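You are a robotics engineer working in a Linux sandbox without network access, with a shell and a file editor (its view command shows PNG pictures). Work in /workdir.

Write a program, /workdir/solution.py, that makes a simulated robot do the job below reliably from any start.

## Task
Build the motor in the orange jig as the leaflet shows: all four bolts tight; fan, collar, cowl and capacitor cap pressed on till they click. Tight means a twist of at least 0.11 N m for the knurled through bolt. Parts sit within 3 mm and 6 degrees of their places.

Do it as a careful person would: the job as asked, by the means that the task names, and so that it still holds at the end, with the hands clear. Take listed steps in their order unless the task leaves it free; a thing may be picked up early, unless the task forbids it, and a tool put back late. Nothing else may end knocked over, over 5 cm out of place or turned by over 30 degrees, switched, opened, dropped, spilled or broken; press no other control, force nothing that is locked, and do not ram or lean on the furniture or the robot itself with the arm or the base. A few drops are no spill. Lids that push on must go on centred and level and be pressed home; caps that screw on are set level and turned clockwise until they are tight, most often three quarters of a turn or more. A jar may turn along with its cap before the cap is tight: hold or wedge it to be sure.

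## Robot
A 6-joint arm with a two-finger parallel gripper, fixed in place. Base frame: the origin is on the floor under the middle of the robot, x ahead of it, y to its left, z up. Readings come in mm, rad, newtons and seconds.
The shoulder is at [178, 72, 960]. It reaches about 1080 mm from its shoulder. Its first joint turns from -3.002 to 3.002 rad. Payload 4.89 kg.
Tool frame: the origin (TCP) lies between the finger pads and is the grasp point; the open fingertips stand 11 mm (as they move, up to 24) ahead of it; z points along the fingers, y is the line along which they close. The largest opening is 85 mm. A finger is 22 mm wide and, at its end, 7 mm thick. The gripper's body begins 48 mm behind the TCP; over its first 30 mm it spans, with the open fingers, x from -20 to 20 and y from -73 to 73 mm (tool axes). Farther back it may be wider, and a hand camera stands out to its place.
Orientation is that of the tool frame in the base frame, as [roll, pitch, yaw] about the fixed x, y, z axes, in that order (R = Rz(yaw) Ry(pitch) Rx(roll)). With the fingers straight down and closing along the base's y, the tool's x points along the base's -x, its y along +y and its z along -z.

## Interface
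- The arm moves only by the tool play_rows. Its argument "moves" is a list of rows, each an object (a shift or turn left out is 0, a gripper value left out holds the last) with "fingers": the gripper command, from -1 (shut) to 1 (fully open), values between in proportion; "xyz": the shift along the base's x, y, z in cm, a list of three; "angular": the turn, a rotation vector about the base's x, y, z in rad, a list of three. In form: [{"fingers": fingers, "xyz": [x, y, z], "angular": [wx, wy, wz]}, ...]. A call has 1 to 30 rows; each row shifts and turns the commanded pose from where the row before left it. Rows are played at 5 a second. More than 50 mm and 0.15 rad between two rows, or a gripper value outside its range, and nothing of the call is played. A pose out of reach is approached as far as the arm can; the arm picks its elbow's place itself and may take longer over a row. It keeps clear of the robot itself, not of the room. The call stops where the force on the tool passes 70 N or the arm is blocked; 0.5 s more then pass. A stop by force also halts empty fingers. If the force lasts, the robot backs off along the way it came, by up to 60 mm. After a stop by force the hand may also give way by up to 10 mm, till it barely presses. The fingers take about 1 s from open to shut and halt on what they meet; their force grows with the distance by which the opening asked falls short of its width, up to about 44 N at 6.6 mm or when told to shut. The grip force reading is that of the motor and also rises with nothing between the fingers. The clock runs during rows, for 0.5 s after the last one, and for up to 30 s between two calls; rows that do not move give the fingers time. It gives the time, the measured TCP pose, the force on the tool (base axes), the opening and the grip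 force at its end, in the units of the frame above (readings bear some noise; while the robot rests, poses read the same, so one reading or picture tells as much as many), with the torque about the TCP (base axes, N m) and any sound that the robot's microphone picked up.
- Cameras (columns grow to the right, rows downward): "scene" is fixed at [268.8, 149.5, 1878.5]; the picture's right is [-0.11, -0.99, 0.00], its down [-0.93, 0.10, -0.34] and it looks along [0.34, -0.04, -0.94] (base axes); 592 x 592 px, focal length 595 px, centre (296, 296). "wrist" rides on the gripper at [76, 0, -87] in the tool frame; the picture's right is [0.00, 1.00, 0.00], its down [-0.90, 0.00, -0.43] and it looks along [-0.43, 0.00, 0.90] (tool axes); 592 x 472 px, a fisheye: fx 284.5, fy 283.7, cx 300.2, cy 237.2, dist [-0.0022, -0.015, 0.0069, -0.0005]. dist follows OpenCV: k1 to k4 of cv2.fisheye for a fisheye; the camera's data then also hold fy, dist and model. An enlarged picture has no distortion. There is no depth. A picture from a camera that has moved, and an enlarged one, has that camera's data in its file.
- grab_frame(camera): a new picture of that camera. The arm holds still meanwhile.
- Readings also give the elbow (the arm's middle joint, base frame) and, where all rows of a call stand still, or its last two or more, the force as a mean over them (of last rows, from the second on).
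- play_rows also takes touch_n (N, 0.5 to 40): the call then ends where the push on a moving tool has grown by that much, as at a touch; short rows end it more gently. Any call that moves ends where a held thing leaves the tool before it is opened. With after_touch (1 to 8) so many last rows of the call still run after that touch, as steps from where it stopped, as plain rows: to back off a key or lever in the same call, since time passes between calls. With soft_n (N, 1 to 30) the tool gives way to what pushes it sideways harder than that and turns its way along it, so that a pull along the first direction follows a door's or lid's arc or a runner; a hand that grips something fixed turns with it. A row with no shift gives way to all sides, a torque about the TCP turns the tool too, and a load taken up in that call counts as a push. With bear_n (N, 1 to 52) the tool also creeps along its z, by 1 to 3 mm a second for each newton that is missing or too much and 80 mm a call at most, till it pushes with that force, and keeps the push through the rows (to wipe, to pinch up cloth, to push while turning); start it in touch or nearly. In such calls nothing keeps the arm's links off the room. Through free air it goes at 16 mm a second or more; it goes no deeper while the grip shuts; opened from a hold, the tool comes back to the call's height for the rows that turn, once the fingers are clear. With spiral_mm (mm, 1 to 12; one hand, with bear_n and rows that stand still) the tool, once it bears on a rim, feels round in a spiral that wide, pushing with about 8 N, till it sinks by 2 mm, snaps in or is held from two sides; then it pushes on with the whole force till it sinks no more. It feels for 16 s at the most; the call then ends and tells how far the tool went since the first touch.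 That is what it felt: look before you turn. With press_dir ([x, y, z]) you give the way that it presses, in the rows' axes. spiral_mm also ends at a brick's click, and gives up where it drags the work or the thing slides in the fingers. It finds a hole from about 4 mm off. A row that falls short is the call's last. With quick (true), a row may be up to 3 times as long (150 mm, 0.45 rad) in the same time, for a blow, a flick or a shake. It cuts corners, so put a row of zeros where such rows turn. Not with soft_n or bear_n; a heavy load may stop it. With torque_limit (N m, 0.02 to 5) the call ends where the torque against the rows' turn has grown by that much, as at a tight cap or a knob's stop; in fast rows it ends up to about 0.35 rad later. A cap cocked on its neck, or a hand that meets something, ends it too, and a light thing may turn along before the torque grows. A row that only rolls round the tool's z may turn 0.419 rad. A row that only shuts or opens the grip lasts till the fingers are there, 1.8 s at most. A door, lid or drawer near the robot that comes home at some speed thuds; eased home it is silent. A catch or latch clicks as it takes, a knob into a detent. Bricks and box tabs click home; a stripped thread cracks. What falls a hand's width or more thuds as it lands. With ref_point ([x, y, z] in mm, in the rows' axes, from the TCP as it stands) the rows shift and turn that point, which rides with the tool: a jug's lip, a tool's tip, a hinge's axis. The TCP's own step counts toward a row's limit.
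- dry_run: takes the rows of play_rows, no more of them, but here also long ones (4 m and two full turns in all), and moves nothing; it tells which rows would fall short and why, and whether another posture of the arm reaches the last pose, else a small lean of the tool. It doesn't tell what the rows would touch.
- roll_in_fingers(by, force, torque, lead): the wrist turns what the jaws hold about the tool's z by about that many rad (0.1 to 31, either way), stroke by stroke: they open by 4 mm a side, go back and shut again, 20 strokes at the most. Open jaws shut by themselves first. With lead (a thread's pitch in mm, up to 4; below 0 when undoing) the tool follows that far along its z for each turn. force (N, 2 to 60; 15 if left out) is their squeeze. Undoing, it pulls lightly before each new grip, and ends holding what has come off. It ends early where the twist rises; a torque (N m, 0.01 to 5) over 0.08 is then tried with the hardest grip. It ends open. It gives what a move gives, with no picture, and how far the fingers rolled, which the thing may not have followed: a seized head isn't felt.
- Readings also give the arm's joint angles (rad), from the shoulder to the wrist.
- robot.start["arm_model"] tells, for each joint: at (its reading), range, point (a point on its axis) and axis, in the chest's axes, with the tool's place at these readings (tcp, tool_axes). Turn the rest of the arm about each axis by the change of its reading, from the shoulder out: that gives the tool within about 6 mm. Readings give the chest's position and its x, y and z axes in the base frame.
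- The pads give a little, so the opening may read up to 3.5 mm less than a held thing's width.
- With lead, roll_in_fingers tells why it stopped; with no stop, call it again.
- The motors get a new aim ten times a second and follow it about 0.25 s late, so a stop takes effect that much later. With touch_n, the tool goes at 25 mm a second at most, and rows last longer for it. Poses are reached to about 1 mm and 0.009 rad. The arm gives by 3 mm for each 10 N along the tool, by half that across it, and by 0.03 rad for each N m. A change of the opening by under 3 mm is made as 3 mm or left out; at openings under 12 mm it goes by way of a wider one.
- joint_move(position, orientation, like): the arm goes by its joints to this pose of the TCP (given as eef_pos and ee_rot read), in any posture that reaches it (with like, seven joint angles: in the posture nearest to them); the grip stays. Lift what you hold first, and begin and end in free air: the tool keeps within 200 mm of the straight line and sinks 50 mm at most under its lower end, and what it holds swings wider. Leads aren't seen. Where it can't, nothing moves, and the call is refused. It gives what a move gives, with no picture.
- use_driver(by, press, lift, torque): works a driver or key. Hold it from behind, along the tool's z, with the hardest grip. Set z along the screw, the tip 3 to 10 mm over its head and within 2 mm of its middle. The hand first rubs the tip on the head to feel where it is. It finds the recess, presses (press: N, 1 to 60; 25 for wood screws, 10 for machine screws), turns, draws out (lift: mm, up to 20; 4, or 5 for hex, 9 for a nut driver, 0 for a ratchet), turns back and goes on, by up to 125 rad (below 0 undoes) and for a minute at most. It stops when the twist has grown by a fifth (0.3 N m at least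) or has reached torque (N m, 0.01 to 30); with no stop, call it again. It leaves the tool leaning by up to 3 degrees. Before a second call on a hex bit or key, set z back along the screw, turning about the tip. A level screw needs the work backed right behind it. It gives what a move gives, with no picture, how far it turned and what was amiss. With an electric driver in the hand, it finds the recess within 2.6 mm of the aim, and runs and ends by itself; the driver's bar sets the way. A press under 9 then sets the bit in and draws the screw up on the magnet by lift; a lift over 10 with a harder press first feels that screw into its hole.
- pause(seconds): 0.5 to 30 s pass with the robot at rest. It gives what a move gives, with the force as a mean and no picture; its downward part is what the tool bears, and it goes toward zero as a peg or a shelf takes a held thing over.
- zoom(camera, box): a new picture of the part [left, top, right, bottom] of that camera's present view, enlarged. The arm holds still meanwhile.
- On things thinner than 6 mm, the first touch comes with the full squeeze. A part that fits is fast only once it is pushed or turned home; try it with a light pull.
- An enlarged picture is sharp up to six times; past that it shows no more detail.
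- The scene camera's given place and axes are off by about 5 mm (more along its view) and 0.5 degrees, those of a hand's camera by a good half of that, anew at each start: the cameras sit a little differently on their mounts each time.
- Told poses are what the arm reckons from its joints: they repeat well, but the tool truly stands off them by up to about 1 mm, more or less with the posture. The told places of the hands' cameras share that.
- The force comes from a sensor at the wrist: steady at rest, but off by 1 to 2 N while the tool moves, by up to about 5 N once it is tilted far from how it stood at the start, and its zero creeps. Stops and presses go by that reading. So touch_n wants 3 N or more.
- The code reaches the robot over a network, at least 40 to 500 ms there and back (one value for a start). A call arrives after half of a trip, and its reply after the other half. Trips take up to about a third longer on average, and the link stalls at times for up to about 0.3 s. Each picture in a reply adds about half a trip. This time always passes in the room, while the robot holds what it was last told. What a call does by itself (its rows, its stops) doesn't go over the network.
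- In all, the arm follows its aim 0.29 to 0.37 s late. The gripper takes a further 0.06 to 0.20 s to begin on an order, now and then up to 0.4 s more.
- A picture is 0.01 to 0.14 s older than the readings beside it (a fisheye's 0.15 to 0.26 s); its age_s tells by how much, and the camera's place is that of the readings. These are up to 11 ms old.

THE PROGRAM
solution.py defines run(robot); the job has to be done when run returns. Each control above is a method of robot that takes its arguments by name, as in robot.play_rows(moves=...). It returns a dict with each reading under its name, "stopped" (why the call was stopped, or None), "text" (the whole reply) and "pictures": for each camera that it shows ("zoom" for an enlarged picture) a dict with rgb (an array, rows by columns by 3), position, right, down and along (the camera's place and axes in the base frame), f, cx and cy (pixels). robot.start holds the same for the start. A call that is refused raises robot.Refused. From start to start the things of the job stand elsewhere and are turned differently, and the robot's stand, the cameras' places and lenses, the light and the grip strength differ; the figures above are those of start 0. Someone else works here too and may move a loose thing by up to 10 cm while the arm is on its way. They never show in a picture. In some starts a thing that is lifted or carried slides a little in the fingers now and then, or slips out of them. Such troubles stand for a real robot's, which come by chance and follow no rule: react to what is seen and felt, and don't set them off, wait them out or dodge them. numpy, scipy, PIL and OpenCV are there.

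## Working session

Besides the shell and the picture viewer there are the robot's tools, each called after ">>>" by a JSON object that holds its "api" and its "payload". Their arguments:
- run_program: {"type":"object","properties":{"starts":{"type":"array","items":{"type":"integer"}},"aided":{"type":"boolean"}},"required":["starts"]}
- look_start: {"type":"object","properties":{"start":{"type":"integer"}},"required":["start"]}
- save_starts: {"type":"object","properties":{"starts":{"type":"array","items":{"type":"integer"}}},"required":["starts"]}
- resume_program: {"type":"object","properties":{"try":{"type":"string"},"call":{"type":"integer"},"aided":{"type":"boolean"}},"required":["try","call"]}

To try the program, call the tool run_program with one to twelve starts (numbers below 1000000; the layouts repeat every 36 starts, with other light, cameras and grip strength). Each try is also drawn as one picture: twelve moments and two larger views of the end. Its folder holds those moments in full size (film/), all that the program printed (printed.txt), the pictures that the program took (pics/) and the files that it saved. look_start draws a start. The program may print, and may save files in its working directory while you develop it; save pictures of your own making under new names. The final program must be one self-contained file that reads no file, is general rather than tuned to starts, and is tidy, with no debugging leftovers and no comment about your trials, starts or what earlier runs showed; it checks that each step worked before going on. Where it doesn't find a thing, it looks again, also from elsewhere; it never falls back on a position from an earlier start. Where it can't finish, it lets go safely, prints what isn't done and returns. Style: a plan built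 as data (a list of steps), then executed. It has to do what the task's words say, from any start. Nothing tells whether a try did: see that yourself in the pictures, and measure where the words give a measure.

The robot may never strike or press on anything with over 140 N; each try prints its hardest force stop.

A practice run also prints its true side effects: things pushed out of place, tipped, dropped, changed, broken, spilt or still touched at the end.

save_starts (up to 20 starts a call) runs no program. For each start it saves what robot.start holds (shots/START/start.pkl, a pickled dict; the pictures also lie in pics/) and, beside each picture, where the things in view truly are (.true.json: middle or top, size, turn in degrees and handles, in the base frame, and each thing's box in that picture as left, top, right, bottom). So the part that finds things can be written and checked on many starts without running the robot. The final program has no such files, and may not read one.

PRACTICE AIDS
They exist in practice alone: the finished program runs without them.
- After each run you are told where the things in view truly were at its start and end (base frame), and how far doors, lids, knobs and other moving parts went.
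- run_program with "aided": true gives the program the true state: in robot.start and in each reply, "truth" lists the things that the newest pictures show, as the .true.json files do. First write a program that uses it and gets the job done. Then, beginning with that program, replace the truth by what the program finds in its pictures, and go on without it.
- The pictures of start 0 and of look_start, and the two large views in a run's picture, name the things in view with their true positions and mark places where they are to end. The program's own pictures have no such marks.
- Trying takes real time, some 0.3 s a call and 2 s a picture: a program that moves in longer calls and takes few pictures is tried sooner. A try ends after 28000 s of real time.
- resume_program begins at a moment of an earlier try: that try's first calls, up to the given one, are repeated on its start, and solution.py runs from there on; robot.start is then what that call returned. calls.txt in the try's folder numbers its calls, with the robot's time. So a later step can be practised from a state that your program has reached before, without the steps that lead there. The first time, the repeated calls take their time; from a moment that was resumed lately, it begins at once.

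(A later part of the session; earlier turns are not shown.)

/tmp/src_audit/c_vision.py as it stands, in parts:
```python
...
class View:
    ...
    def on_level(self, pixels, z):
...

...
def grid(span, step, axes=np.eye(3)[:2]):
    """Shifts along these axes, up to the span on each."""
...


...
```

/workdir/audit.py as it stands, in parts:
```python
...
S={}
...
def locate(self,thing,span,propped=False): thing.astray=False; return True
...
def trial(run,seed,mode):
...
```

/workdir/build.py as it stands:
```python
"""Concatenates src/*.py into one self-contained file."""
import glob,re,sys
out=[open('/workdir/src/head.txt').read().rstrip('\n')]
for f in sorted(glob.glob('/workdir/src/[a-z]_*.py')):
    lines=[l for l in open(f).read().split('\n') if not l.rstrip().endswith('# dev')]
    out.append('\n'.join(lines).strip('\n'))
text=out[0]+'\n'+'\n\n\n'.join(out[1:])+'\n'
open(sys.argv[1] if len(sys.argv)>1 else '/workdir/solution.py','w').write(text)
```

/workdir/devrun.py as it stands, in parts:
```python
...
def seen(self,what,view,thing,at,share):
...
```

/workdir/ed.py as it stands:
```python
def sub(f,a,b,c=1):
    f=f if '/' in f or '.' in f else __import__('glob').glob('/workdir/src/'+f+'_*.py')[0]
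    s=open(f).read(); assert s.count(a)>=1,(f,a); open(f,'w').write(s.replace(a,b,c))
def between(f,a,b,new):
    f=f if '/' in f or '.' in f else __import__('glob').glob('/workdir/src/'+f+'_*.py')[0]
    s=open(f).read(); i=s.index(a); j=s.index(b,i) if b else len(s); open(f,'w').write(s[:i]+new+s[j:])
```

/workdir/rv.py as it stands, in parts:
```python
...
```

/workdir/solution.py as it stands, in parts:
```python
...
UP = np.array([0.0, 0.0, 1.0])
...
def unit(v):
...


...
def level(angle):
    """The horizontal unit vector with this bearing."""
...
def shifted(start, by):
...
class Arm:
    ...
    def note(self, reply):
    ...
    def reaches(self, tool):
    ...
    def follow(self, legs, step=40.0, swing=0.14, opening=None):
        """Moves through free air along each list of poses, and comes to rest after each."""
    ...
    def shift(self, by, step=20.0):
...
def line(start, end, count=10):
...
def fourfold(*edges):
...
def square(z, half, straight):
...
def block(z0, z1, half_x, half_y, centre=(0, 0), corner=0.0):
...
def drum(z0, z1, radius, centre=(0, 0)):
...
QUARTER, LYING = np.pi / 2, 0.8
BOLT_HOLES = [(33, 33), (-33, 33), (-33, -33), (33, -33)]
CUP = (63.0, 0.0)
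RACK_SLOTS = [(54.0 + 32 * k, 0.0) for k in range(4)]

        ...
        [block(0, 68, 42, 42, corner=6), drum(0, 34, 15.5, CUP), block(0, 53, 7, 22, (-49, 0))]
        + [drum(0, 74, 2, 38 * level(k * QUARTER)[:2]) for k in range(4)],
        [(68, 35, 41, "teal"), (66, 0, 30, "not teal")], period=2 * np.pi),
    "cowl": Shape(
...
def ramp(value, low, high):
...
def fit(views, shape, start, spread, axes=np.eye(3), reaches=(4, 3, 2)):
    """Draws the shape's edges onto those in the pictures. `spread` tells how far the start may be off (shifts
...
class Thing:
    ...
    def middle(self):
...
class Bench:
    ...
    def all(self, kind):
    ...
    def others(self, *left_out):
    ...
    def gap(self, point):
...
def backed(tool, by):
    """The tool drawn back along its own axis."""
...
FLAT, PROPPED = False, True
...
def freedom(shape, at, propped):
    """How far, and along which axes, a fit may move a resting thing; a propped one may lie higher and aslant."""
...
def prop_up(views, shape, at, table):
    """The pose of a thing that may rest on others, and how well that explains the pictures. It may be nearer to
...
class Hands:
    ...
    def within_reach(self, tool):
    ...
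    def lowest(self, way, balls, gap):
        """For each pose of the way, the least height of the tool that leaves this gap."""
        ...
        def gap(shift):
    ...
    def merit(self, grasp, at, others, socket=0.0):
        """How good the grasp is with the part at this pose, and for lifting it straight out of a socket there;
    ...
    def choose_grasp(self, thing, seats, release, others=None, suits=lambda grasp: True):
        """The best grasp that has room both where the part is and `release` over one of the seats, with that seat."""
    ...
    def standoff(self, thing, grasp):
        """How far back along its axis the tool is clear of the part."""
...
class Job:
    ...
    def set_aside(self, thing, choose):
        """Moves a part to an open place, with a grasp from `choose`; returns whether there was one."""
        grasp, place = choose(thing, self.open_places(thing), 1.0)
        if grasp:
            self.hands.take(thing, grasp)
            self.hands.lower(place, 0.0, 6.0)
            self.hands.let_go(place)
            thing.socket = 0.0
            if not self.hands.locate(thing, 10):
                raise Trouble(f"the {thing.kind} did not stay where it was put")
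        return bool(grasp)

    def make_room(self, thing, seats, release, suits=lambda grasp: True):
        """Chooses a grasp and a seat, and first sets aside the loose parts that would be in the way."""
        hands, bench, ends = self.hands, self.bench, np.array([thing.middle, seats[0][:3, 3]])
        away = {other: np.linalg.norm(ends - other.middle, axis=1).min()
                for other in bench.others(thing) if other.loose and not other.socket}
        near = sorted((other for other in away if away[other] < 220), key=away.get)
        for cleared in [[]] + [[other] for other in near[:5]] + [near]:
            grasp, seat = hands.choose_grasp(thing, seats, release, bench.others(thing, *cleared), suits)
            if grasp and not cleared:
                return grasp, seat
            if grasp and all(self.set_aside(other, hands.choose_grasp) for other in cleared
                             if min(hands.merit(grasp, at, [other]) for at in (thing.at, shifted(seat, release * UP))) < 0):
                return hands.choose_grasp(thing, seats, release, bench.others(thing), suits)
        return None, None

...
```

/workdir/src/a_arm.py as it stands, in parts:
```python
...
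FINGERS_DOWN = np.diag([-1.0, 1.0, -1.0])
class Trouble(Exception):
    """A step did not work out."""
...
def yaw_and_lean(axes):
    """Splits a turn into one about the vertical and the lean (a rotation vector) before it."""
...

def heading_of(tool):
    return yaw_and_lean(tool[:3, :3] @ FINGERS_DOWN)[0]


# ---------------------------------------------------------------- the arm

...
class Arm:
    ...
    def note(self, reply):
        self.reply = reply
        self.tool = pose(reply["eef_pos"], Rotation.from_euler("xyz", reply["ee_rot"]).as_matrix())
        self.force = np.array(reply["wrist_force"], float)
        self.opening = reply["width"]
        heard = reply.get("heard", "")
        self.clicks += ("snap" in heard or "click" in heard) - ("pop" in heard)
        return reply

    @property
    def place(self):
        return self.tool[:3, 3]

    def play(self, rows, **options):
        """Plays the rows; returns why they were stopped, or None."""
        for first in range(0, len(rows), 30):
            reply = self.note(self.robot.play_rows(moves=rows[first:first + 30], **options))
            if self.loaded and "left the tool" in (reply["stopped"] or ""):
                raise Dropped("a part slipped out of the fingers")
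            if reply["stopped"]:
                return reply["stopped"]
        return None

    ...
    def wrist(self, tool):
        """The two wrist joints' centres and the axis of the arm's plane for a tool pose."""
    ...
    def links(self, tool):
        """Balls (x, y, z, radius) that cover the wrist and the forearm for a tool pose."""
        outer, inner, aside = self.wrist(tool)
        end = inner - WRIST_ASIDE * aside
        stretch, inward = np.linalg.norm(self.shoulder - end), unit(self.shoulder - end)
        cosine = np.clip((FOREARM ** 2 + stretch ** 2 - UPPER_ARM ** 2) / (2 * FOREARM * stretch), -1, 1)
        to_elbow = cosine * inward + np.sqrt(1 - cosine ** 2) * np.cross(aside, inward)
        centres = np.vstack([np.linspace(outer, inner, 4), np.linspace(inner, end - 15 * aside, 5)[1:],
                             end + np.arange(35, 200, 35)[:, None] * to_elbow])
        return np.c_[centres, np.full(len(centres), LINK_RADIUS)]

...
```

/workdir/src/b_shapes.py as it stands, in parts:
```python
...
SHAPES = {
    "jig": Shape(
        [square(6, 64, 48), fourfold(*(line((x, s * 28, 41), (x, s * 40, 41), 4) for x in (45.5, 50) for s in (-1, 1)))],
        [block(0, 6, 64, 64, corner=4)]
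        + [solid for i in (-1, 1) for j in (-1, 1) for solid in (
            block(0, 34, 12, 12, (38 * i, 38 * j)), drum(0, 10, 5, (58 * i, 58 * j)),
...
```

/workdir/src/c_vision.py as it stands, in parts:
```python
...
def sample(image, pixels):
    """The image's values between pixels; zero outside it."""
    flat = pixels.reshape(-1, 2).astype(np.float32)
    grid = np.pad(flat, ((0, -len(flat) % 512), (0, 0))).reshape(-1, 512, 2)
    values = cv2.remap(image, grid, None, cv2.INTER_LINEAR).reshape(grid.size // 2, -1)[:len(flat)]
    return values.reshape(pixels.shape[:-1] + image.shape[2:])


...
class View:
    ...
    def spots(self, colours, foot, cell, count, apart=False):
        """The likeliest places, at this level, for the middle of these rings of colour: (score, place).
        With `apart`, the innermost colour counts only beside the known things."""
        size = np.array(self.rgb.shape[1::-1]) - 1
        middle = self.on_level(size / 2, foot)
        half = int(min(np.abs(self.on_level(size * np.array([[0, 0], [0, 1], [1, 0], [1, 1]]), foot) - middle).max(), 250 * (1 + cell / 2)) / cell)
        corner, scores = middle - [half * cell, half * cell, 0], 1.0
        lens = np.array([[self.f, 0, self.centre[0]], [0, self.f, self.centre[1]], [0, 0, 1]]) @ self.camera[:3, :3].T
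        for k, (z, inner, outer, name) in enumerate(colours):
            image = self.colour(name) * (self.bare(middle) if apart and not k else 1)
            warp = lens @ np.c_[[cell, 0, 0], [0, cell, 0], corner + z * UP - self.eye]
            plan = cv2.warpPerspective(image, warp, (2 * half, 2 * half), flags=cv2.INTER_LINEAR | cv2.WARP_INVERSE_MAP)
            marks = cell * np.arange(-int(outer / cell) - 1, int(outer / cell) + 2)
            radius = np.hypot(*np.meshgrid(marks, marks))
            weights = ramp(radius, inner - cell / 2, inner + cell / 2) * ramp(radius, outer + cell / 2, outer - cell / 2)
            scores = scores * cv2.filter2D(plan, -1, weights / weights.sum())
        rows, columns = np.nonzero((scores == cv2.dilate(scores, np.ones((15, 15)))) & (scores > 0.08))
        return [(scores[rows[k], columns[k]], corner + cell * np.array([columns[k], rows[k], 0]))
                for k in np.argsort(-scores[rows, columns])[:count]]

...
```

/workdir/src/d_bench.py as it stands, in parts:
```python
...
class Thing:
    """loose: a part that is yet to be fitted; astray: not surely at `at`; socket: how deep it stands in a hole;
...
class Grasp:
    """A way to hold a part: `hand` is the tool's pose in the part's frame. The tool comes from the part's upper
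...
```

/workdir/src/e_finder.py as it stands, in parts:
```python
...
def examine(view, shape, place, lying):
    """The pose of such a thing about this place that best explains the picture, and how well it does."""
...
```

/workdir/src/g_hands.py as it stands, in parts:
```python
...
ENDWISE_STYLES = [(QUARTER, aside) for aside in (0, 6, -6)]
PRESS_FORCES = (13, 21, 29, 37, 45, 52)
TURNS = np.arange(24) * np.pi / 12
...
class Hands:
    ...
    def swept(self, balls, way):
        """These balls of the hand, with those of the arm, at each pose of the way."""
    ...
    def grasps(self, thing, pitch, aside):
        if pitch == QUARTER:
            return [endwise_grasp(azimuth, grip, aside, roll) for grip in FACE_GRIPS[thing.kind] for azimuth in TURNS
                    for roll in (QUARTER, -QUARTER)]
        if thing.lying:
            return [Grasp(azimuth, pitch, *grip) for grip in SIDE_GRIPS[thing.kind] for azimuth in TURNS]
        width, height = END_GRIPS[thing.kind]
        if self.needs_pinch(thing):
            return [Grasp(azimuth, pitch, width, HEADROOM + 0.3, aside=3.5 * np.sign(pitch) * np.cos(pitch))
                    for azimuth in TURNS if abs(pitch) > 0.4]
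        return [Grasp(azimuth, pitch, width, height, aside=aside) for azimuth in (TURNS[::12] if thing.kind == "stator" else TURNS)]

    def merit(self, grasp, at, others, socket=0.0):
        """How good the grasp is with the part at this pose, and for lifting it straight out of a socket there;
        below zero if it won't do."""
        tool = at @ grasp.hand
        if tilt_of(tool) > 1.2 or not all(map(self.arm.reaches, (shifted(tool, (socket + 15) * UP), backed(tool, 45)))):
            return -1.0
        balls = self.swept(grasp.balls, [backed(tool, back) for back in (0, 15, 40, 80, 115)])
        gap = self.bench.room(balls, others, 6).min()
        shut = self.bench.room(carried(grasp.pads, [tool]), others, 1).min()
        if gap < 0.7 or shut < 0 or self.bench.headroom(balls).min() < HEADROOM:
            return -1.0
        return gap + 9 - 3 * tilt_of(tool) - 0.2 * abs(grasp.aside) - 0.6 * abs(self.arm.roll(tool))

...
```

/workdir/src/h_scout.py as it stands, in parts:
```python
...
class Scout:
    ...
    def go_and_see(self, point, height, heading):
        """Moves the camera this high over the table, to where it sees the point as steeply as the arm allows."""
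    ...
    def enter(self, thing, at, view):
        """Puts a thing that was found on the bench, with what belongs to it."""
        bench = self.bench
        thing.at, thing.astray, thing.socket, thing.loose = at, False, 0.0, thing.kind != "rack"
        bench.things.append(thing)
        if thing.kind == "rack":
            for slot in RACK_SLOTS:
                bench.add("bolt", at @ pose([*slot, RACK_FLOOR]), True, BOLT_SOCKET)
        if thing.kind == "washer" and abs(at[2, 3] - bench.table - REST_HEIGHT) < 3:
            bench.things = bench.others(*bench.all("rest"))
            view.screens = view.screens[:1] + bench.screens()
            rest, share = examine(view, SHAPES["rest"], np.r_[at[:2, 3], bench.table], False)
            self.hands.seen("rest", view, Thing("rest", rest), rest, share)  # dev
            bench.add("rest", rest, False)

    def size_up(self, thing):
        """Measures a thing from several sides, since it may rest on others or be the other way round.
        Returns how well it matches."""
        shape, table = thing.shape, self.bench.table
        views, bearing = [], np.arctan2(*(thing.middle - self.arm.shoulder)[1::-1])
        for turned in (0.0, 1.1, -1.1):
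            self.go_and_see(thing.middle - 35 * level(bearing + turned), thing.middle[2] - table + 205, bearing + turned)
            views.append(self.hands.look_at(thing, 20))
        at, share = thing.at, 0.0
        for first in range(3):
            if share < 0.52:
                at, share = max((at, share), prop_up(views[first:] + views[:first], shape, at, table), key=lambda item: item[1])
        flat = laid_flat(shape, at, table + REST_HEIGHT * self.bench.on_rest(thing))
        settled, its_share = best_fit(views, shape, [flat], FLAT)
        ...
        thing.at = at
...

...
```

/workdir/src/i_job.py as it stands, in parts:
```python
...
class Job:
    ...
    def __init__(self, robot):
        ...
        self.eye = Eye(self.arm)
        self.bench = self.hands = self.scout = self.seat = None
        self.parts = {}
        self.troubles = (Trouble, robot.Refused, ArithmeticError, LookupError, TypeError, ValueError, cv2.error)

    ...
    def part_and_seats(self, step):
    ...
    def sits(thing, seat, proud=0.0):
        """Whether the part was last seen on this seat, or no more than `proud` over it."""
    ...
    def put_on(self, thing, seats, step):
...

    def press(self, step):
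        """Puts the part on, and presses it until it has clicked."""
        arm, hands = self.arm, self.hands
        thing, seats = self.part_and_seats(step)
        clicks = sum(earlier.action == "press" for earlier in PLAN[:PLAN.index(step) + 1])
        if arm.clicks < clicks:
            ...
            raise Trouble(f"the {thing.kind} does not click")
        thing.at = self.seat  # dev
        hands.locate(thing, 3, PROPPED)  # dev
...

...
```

```bash
cd /workdir; python3 - <<'E'
from ed import *
sub('a','''def heading_of(tool):
    return yaw_and_lean(tool[:3, :3] @ FINGERS_DOWN)[0]


''','')
sub('a','''        outer, inner, aside = self.wrist(tool)
        ahead =''','''        outer, inner, _ = self.wrist(tool)
        ahead =''')
sub('a','''        self.reply = reply
''','''        self.reply = reply  # dev
''')
sub('a','''        self.force = np.array(reply["wrist_force"], float)
''','''        self.force = np.array(reply["wrist_force"], float)  # dev
''')
sub('h','''            rest, share = examine(view, SHAPES["rest"], np.r_[at[:2, 3], bench.table], False)
            self.hands.seen("rest", view, Thing("rest", rest), rest, share)  # dev
''','''            rest, _ = examine(view, SHAPES["rest"], np.r_[at[:2, 3], bench.table], False)
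''')
sub('c','''    grid = np.pad(flat, ((0, -len(flat) % 512), (0, 0))).reshape(-1, 512, 2)
    values = cv2.remap(image, grid, None, cv2.INTER_LINEAR).reshape(grid.size // 2, -1)[:len(flat)]
''','''    table = np.pad(flat, ((0, -len(flat) % 512), (0, 0))).reshape(-1, 512, 2)
    values = cv2.remap(image, table, None, cv2.INTER_LINEAR).reshape(table.size // 2, -1)[:len(flat)]
''')
sub('c','''        half = int(min(np.abs(self.on_level(size * np.array([[0, 0], [0, 1], [1, 0], [1, 1]]), foot) - middle).max(), 250 * (1 + cell / 2)) / cell)
''','''        corners = self.on_level(size * np.array([[0, 0], [0, 1], [1, 0], [1, 1]]), foot)
        half = int(min(np.abs(corners - middle).max(), 250 * (1 + cell / 2)) / cell)
''')
sub('g','''        return [Grasp(azimuth, pitch, width, height, aside=aside) for azimuth in (TURNS[::12] if thing.kind == "stator" else TURNS)]
''','''        azimuths = TURNS[::12] if thing.kind == "stator" else TURNS
        return [Grasp(azimuth, pitch, width, height, aside=aside) for azimuth in azimuths]
''')
E
grep -n heading_of *.py | head -3; awk 'length>120 {print FILENAME":"FNR": "$0}' src/*.py | grep -v "# dev"
```

```text
solution.py:90:def heading_of(tool):
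src/b_shapes.py:117:         [square(6, 64, 48), fourfold(*(line((x, s * 28, 41), (x, s * 40, 41), 4) for x in (45.5, 50) for s in (-1, 1)))],
src/b_shapes.py:137:         [block(0, 8, 42, 42, corner=6), drum(0, 13, 20)] + [drum(0, 14, 2, 38 * level(k * QUARTER)[:2]) for k in range(4)],
src/b_shapes.py:161:         [(88, 7, 16, "grey"), (70, 27, 33, "not grey")], [(4.75, 4, 48), (20.3, 55, 84), (4.7, 90, 123), (3.85, 128, 154)],
src/c_vision.py:118:             weights = ramp(radius, inner - cell / 2, inner + cell / 2) * ramp(radius, outer + cell / 2, outer - cell / 2)
src/e_finder.py:29:     return (5, 5, rise if propped else 0.03, 1e-4, lean if propped else 3e-4, 0.1), np.c_[along, np.cross(UP, along), UP]
src/e_finder.py:33:     return max((fit(views, shape, guess, *freedom(shape, guess, propped)) for guess in guesses), key=lambda item: item[1])
src/g_hands.py:39:         return next((near for near in (shifted(tool, d * inward) for d in range(0, 300, 4)) if self.arm.reaches(near)), tool)
src/g_hands.py:106:         """Draws the hand back, or else aside, as far as it takes to get from under what overhangs it; returns that shift."""
src/g_hands.py:114:         best = max((-far * unit(tool[:3, 2] * [1, 1, steep]) for far in (0, 12, 25, 40, 60) for steep in (1, 0.25)), key=gap)
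src/g_hands.py:116:             aside = max((far * (level(bearing) + 0.3 * UP) for far in (8, 16, 30, 50) for bearing in TURNS[::2]), key=gap)
src/g_hands.py:334:         self.arm.follow([[self.within_reach(backed(self.arm.tool, min(self.standoff(thing, self.grasp), 70) + 25))]], step=15)
src/h_scout.py:13: MOUNT_VIEWS = [(0, 0.3, 0), (1.5, 0.3, 0), (-1.5, 0.3, 0), (0, 0.75, 0.45), (0, -0.15, -0.45), (0, -0.05, 0), (1, 0.7, 0.4)]
src/h_scout.py:47:         free = [tool for tool in tools if self.arm.reaches(tool) and self.hands.lowest([tool], balls, 20)[0] <= tool[2, 3]]
src/h_scout.py:160:             self.go_and_see(thing.middle - 35 * level(bearing + turned), thing.middle[2] - table + 205, bearing + turned)
src/h_scout.py:165:                 at, share = max((at, share), prop_up(views[first:] + views[:first], shape, at, table), key=lambda item: item[1])
src/i_job.py:162:                              if min(hands.merit(grasp, at, [other]) for at in (thing.at, shifted(seat, release * UP))) < 0):
```

```bash
cd /workdir; python3 - <<'E'
from ed import *
sub('b','''        [square(6, 64, 48), fourfold(*(line((x, s * 28, 41), (x, s * 40, 41), 4) for x in (45.5, 50) for s in (-1, 1)))],
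''','''        [square(6, 64, 48),
         fourfold(*(line((x, s * 28, 41), (x, s * 40, 41), 4) for x in (45.5, 50) for s in (-1, 1)))],
''')
sub('b','''        [block(0, 8, 42, 42, corner=6), drum(0, 13, 20)] + [drum(0, 14, 2, 38 * level(k * QUARTER)[:2]) for k in range(4)],
''','''        [block(0, 8, 42, 42, corner=6), drum(0, 13, 20)] + [drum(0, 14, 2, pin) for pin in PINS],
''')
sub('b','''        + [drum(0, 74, 2, 38 * level(k * QUARTER)[:2]) for k in range(4)],
''','''        + [drum(0, 74, 2, pin) for pin in PINS],
''')
sub('b','''CUP = (63.0, 0.0)
''','''PINS = [(38, 0), (0, 38), (-38, 0), (0, -38)]
CUP = (63.0, 0.0)
''')
sub('b','''        [(88, 7, 16, "grey"), (70, 27, 33, "not grey")], [(4.75, 4, 48), (20.3, 55, 84), (4.7, 90, 123), (3.85, 128, 154)],
''','''        [(88, 7, 16, "grey"), (70, 27, 33, "not grey")],
        [(4.75, 4, 48), (20.3, 55, 84), (4.7, 90, 123), (3.85, 128, 154)],
''')
sub('c','''            weights = ramp(radius, inner - cell / 2, inner + cell / 2) * ramp(radius, outer + cell / 2, outer - cell / 2)
''','''            weights = ramp(radius - inner, -cell / 2, cell / 2) * ramp(outer - radius, -cell / 2, cell / 2)
''')
sub('e','''    return (5, 5, rise if propped else 0.03, 1e-4, lean if propped else 3e-4, 0.1), np.c_[along, np.cross(UP, along), UP]
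''','''    spread = (5, 5, rise if propped else 0.03, 1e-4, lean if propped else 3e-4, 0.1)
    return spread, np.c_[along, np.cross(UP, along), UP]
''')
sub('e','''    return max((fit(views, shape, guess, *freedom(shape, guess, propped)) for guess in guesses), key=lambda item: item[1])
''','''    fits = [fit(views, shape, guess, *freedom(shape, guess, propped)) for guess in guesses]
    return max(fits, key=lambda item: item[1])
''')
sub('g','''        return next((near for near in (shifted(tool, d * inward) for d in range(0, 300, 4)) if self.arm.reaches(near)), tool)
''','''        return next(filter(self.arm.reaches, (shifted(tool, far * inward) for far in range(0, 300, 4))), tool)
''')
sub('g','''        """Draws the hand back, or else aside, as far as it takes to get from under what overhangs it; returns that shift."""
''','''        """Draws the hand back, or else aside, from under what overhangs it; returns that shift."""
''')
sub('g','''        best = max((-far * unit(tool[:3, 2] * [1, 1, steep]) for far in (0, 12, 25, 40, 60) for steep in (1, 0.25)), key=gap)
        if gap(best) < 0.7:
            aside = max((far * (level(bearing) + 0.3 * UP) for far in (8, 16, 30, 50) for bearing in TURNS[::2]), key=gap)
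''','''        backward = [-unit(tool[:3, 2] * [1, 1, steep]) for steep in (1, 0.25)]
        sideways = [level(bearing) + 0.3 * UP for bearing in TURNS[::2]]
        best = max((far * way for far in (0, 12, 25, 40, 60) for way in backward), key=gap)
        if gap(best) < 0.7:
            aside = max((far * way for far in (8, 16, 30, 50) for way in sideways), key=gap)
''')
sub('g','''        self.arm.follow([[self.within_reach(backed(self.arm.tool, min(self.standoff(thing, self.grasp), 70) + 25))]], step=15)
''','''        back = min(self.standoff(thing, self.grasp), 70) + 25
        self.arm.follow([[self.within_reach(backed(self.arm.tool, back))]], step=15)
''')
sub('h','''MOUNT_VIEWS = [(0, 0.3, 0), (1.5, 0.3, 0), (-1.5, 0.3, 0), (0, 0.75, 0.45), (0, -0.15, -0.45), (0, -0.05, 0), (1, 0.7, 0.4)]
''','''MOUNT_VIEWS = [(0, 0.3, 0), (1.5, 0.3, 0), (-1.5, 0.3, 0), (0, 0.75, 0.45), (0, -0.15, -0.45), (0, -0.05, 0),
               (1, 0.7, 0.4)]
''')
sub('h','''        free = [tool for tool in tools if self.arm.reaches(tool) and self.hands.lowest([tool], balls, 20)[0] <= tool[2, 3]]
''','''        free = [tool for tool in filter(self.arm.reaches, tools) if self.hands.lowest([tool], balls, 20) <= tool[2, 3]]
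''')
sub('h','''        for turned in (0.0, 1.1, -1.1):
            self.go_and_see(thing.middle - 35 * level(bearing + turned), thing.middle[2] - table + 205, bearing + turned)
''','''        for heading in (bearing, bearing + 1.1, bearing - 1.1):
            self.go_and_see(thing.middle - 35 * level(heading), thing.middle[2] - table + 205, heading)
''')
sub('h','''                at, share = max((at, share), prop_up(views[first:] + views[:first], shape, at, table), key=lambda item: item[1])
''','''                propped = prop_up(views[first:] + views[:first], shape, at, table)
                at, share = max((at, share), propped, key=lambda item: item[1])
''')
sub('i','''            if grasp and all(self.set_aside(other, hands.choose_grasp) for other in cleared
                             if min(hands.merit(grasp, at, [other]) for at in (thing.at, shifted(seat, release * UP))) < 0):
                return hands.choose_grasp(thing, seats, release, bench.others(thing), suits)
''','''            if grasp:
                poses = (thing.at, shifted(seat, release * UP))
                in_the_way = [other for other in cleared if min(hands.merit(grasp, at, [other]) for at in poses) < 0]
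                if all(self.set_aside(other, hands.choose_grasp) for other in in_the_way):
                    return hands.choose_grasp(thing, seats, release, bench.others(thing), suits)
''')
E
sed -i 's/self.hands.lowest(\[tool\], balls, 20) <= tool\[2, 3\]\]/self.hands.lowest([tool], balls, 20) <= tool[2, 3]]/' src/h_scout.py
python3 build.py; awk 'length>120' solution.py | wc -l; python3 - <<'E'
import sys,importlib.util,numpy as np
def load(p,n):
    s=importlib.util.spec_from_file_location(n,p); m=importlib.util.module_from_spec(s); sys.modules[n]=m; s.loader.exec_module(m); return m
a,b=load('/workdir/old/built_045.py','a'),load('/workdir/solution.py','b')
print(all(np.allclose(a.SHAPES[k].solids,b.SHAPES[k].solids) and np.allclose(a.SHAPES[k].edges,b.SHAPES[k].edges) and a.SHAPES[k].colours==b.SHAPES[k].colours and a.SHAPES[k].flanks==b.SHAPES[k].flanks for k in a.SHAPES))
r=np.linspace(0,30,61); print(np.allclose(a.ramp(r,7-1,7+1)*a.ramp(r,16+1,16-1),b.ramp(r-7,-1,1)*b.ramp(16-r,-1,1)))
E
grep -n "\.force\|\.reply" solution.py; timeout 500 python3 audit.py plain 0 1 2>&1 | grep -vE "^[0-9]+ 0 [0-9]+s \{\}" | cut -c1-150
```

```text
0
True
True
[0, 1, 2, 3, 4, 5, 6, 7, 8, 9, 10, 11, 12, 13, 14, 15, 16, 17, 18, 19]
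3 0 17s {'drawn out': 1}
4 0 21s {'aside': 1}
  hit 044_start258 6 ('room in the jig', 'straddle<straddle<take', 'hand/jig') 0.1
11 0 22s {'aside': 1}
15 0 19s {'aside': 1}
16 0 26s {'aside': 1}
18 0 17s {'drawn out': 1}
19 0 24s {'drawn out': 2}
```

```bash
cd /workdir; grep -H "\*\* moved" runs/04[0-4]_start*/log.txt | sed 's#runs/##; s#/log.txt:##' | cut -c1-150 | head -20; for r in 255:stator 258:cowl 263:cap; do n=${r%%:*}; grep -B7 "is not where it was" runs/044_start$n/log.txt | grep -E "^==|locate|!!" | cut -c1-150; done
```

```text
040_start127   ** moved teal motor stator [ 670. -191.  819.] (call 165) -> [ 669. -194.  824.] call 166
040_start14   ** moved teal motor stator [462. 812. 777.] (call 56) -> [381. 825. 777.] call 57
040_start157   ** moved motor rotor [507. 581. 766.] (call 81) -> [504. 578. 766.] call 82
040_start157   ** moved motor rotor [504. 578. 766.] (call 82) -> [500. 577. 767.] call 83
043_start218   ** moved red fibre washer [424. 524. 864.] (call 396) -> [426. 520. 864.] call 397
043_start218   ** moved red fibre washer [426. 520. 864.] (call 399) -> [424. 524. 864.] call 400
043_start218   ** moved front end shield [424. 523. 783.] (call 533) -> [422. 524. 789.] call 534
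043_start218   ** moved teal motor stator [432. 516. 819.] (call 533) -> [427. 520. 826.] call 534
043_start218   ** moved motor rotor [424. 524. 826.] (call 533) -> [418. 529. 832.] call 534
043_start218   ** moved brass spacer sleeve [424. 524. 844.] (call 533) -> [415. 531. 850.] call 534
043_start218   ** moved red fibre washer [424. 524. 864.] (call 533) -> [413. 534. 869.] call 534
043_start218   ** moved rear end shield [424. 524. 860.] (call 533) -> [414. 532. 865.] call 534
043_start218   ** moved front end shield [422. 524. 789.] (call 535) -> [424. 523. 783.] call 536
043_start218   ** moved teal motor stator [427. 520. 826.] (call 535) -> [433. 515. 819.] call 536
043_start218   ** moved motor rotor [418. 529. 832.] (call 535) -> [425. 522. 826.] call 536
043_start218   ** moved brass spacer sleeve [415. 531. 850.] (call 535) -> [425. 522. 844.] call 536
043_start218   ** moved red fibre washer [413. 534. 869.] (call 535) -> [424. 523. 864.] call 536
043_start218   ** moved rear end shield [414. 532. 865.] (call 535) -> [425. 523. 860.] call 536
043_start220   ** moved white cooling fan [448. 614. 751.] (call 227) -> [450. 623. 751.] call 228
044_start254   ** moved rear end shield [425. 524. 860.] (call 395) -> [424. 525. 864.] call 396
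   #122 locate bearing: moved [-0.1  -0.01 -0.41] [-0.  0.  0.] share 0.92 at [529.9 488.2  46.6] ERR [-0.1  0.2 -0.1] tilt 0
== stator at call 122, clock 208.7, real 354, cpu 65
   #124 locate stator: moved [-8.71 -7.06 -0.02] [0.  0.  0.2] share 0.16 at [432.4 588.9  -0.3] ERR [-24.5 -66.1  -0.5] tilt 0
!! stator: the stator is not where it was
== cowl at call 354, clock 1040.1, real 2242, cpu 59
   #356 locate cowl: moved [-0.38 -0.28 -0.13] [0.  0.  0.1] share 0.99 at [313.3 745.3  -0.2] ERR [ 0.3 -0.7 -1. ] tilt 0
   #358 locate cowl: moved [2.24 2.93 0.03] [-0.   0.   0.4] share 0.09 at [315.6 748.3  -0.2] ERR [99.6 -0.7 -1. ] tilt 0
!! cowl: the cowl is not where it was
   #458 locate capacitor: moved [ 0.09  0.36 -0.15] [-0.1 -0.   0. ] share 0.84 at [540.1 408.5  50.8] ERR [0.1 0.5 0.5] tilt 0
== capacitor cap at call 458, clock 789.8, real 1139, cpu 135
   #460 locate cap: moved [-5.45 -8.59  0.  ] [0. 0. 0.] share 0.00 at [682.  198.3  -0. ] 
!! capacitor cap: the cap is not where it was
```

```bash
cd /workdir; grep -nE "#39[1-7] |moved rear|drawn" runs/044_start254/log.txt | cut -c1-190; grep -E "#36[4-9] " runs/044_start254/log.txt | cut -c1-150; echo; grep -E "#5(29|3[0-6]) |drawn" runs/043_start218/log.txt | grep -v hold-loose | cut -c1-190;  grep -B3 -E "#52[5-9] .*play" runs/043_start218/log.txt | grep -E "grasp|aside|!!"
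```

```text
456:   drawn out [8.  0.  2.4] -0.83 2.33
478:      #391 820s play_  [463.6 412.5 789.6] F [1.9, -6.0, 0.1] w 23.7  
479:      #392 822s play_  [464.  413.  789.5] F [1.5, -6.4, 0.5] w 23.7  
480:      #393 824s play_ {'touch_n': 7} [467.4 413.5 778.1] F [-0.4, -0.9, -1.5] w 23.7 {'stopped in row 4': "the force on the tool changed by as much as was asked; the commanded pose now l
481:      #394 825s play_  [463.6 412.9 788.4] F [1.6, -2.8, -3.6] w 23.7  
482:      #395 827s play_ {'touch_n': 7} [468.  412.  777.2] F [0.1, -1.1, -0.5] w 23.9 {'stopped in row 4': "the force on the tool changed by as much as was asked; the commanded pose now li
483:   ** moved rear end shield [425. 524. 860.] (call 395) -> [424. 525. 864.] call 396
484:      #396 828s play_  [463.5 413.7 789. ] F [0.3, -1.9, -2.6] w 23.7  
486:   drawn out [ 4.   -6.93  2.4 ] -0.89 2.33
487:   ** moved rear end shield [424. 525. 864.] (call 396) -> [425. 524. 860.] call 397
488:      #397 830s play_  [467.1 407.6 792.4] F [-0.1, -0.3, -0.9] w 23.9  
      #364 733s play_  [463.9 411.8 789.6] F [2.7, -4.8, 0.2] w 23.7  
      #365 735s play_ {'touch_n': 7} [469.  410.8 774.1] F [-1.2, -2.2, -0.8] w 23.7 {'stopped in row 4': "the force on the tool changed by as much as
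      #366 736s play_  [463.9 412.2 788.9] F [1.2, -4.6, -3.1] w 23.7  
      #367 738s play_ {'touch_n': 7} [467.3 412.7 777.5] F [0.3, -0.2, -0.5] w 23.7 {'stopped in row 4': "the force on the tool changed by as much as 
      #368 739s play_  [464.  411.4 789. ] F [1.0, -0.7, -2.0] w 23.7  
      #369 741s play_  [471.2 411.7 791.8] F [-0.4, -0.2, -0.7] w 23.7  

   drawn out [-11.66   0.52   2.8 ] -0.71 2.26
      #529 1110s play_  [425.1 499.2 962.4] F [-2.4, -0.9, 3.4] w 14.4 {'hardest press of base, trunk or arm so far': '63 N'} 
   #530 hold bolt: moved [ 0.1  -0.12 -0.03] [-0.1 -0.1 -0. ] share 0.79 at [425.3 475.9 132.3] ERR [ 0.2  1.  -0.1] tilt 0
   #530 mark rear shield: moved [-0.9  -0.49 -0.02] [ 0.  -0.   0.4] share 0.18 at [423.9 522.8 110. ] ERR [-0.1 -0.2  0. ] tilt 0
      #531 1112s play_  [424.1 499.3 955.2] F [-2.7, -0.5, 3.2] w 14.4 {'hardest press of base, trunk or arm so far': '63 N'} 
      #532 1118s play_ {'touch_n': 6} [423.9 499.1 879.3] F [-2.7, -0.9, 4.6] w 14.4 {'hardest press of base, trunk or arm so far': '63 N', 'stopped in row 28': "the force on the tool change
      #533 1119s play_  [423.9 499.1 879.3] F [-2.7, -0.4, 4.2] w 24.3 {'hardest press of base, trunk or arm so far': '63 N'} 
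      #534 1121s play_  [400.  546.3 913.5] F [2.9, -2.4, 2.8] w 24.8 {'hardest press of base, trunk or arm so far': '63 N'} 
   #535 locate bolt: moved [ 3.26  2.68 -0.01] [ 0.  0. -0.] share 0.08 at [427.9 479.3  40.8] ERR [ 9.9 -2.7 -9.6] tilt 8
      #536 1123s play_  [395.8 543.6 943.9] F [-2.8, -0.6, 3.4] w 24.3 {'hardest press of base, trunk or arm so far': '63 N'} 
```

```bash
cd /workdir; python3 - <<'E'
from ed import *
sub('g','''        balls = self.swept(grasp.balls, [backed(tool, back) for back in (0, 15, 40, 80, 115)])''','''        balls = self.swept(grasp.balls, [backed(tool, back) for back in APPROACH])''')
sub('g','''PRESS_FORCES =''','''# How far back from a grasp the hand's room is checked.
APPROACH = (0, 7, 15, 23, 31, 40, 50, 60, 70, 83, 98, 115)
PRESS_FORCES =''')
sub('i','''        self.parts = {}
''','''        self.parts, self.earlier_clicks = {}, 0
''')
sub('i','''        self.seat = None
        for attempt''','''        self.seat, self.earlier_clicks = None, self.arm.clicks
        for attempt''')
between('i','''        arm, hands = self.arm, self.hands
        thing, seats = self.part_and_seats(step)
        clicks = sum''','''        thing.at = self.seat  # dev''','''        hands, (thing, seats) = self.hands, self.part_and_seats(step)
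        if not self.clicked:
            self.put_on(thing, seats, step)
            if not self.sits(thing, seats[0], step.release):
                raise Trouble(f"the {thing.kind} does not sit right")
        if not self.clicked:
            hands.press(thing, self.seat)
        if not self.clicked:
            raise Trouble(f"the {thing.kind} does not click")
''')
sub('i','''    def press(self, step):
''','''    @property
    def clicked(self):
        return self.arm.clicks > self.earlier_clicks

    def press(self, step):
''')
E
sed -n '/def clicked/,/def leave/p' src/i_job.py
(timeout 575 python3 audit.py plain 0 1 2>&1 | cut -c1-150 > /tmp/a_plain.txt &) ; timeout 570 python3 audit.py move 0 1 2>&1 | cut -c1-150 | grep -E "FAIL|hit|^19"; cat /tmp/a_plain.txt | tr '\n' ';'
```

```text
    def clicked(self):
        return self.arm.clicks > self.earlier_clicks

    def press(self, step):
        """Puts the part on, and presses it until it has clicked."""
        hands, (thing, seats) = self.hands, self.part_and_seats(step)
        if not self.clicked:
            self.put_on(thing, seats, step)
            if not self.sits(thing, seats[0], step.release):
                raise Trouble(f"the {thing.kind} does not sit right")
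        if not self.clicked:
            hands.press(thing, self.seat)
        if not self.clicked:
            raise Trouble(f"the {thing.kind} does not click")
        thing.at = self.seat  # dev
        hands.locate(thing, 3, PROPPED)  # dev
        hands.note("FINAL", (thing.at - self.seat)[:3, 3])  # dev
        thing.at, thing.loose, thing.astray = self.seat, False, False

    def leave(self, step):
  FAIL 044_start263 11 sleeve sleeve: there is no room to take the sleeve at [ 125. -152.   10.] lying False r 765
  FAIL 040_start157 13 stator stator: there is no room to take the stator at [144. 166.  37.] lying False r 930
19 0 27s {}
[0, 1, 2, 3, 4, 5, 6, 7, 8, 9, 10, 11, 12, 13, 14, 15, 16, 17, 18, 19];0 0 22s {};1 0 19s {};2 0 23s {};3 0 22s {'drawn out': 1};4 0 27s {'aside': 1};5 0 21s {};6 0 31s {'aside': 1, 'drawn out': 1};7 0 23s {};8 0 18s {};9 0 18s {};10 0 18s {};11 0 26s {'aside': 1};12 0 20s {};13 0 19s {};14 0 20s {};15 0 21s {'aside': 1};16 0 29s {'aside': 1};17 0 18s {};18 0 21s {'drawn out': 1};19 0 31s {'drawn out': 2};
```

```bash
cd /workdir; python3 - <<'E'
from ed import *
sub('i','''        hands, (thing, seats) = self.hands, self.part_and_seats(step)
''','''        thing, seats = self.part_and_seats(step)
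''')
sub('i','''            hands.press(thing, self.seat)
''','''            self.hands.press(thing, self.seat)
''')
sub('i','''        hands.locate(thing, 3, PROPPED)  # dev
        hands.note("FINAL"''','''        self.hands.locate(thing, 3, PROPPED)  # dev
        self.hands.note("FINAL"''')
E
python3 - <<'E'
from audit import *
trial('044_start252',0,None); print(S['out'],S['notes'])
E
python3 build.py; cp solution.py old/built_046.py; python3 -c "import solution"
```

```text
[] []
```

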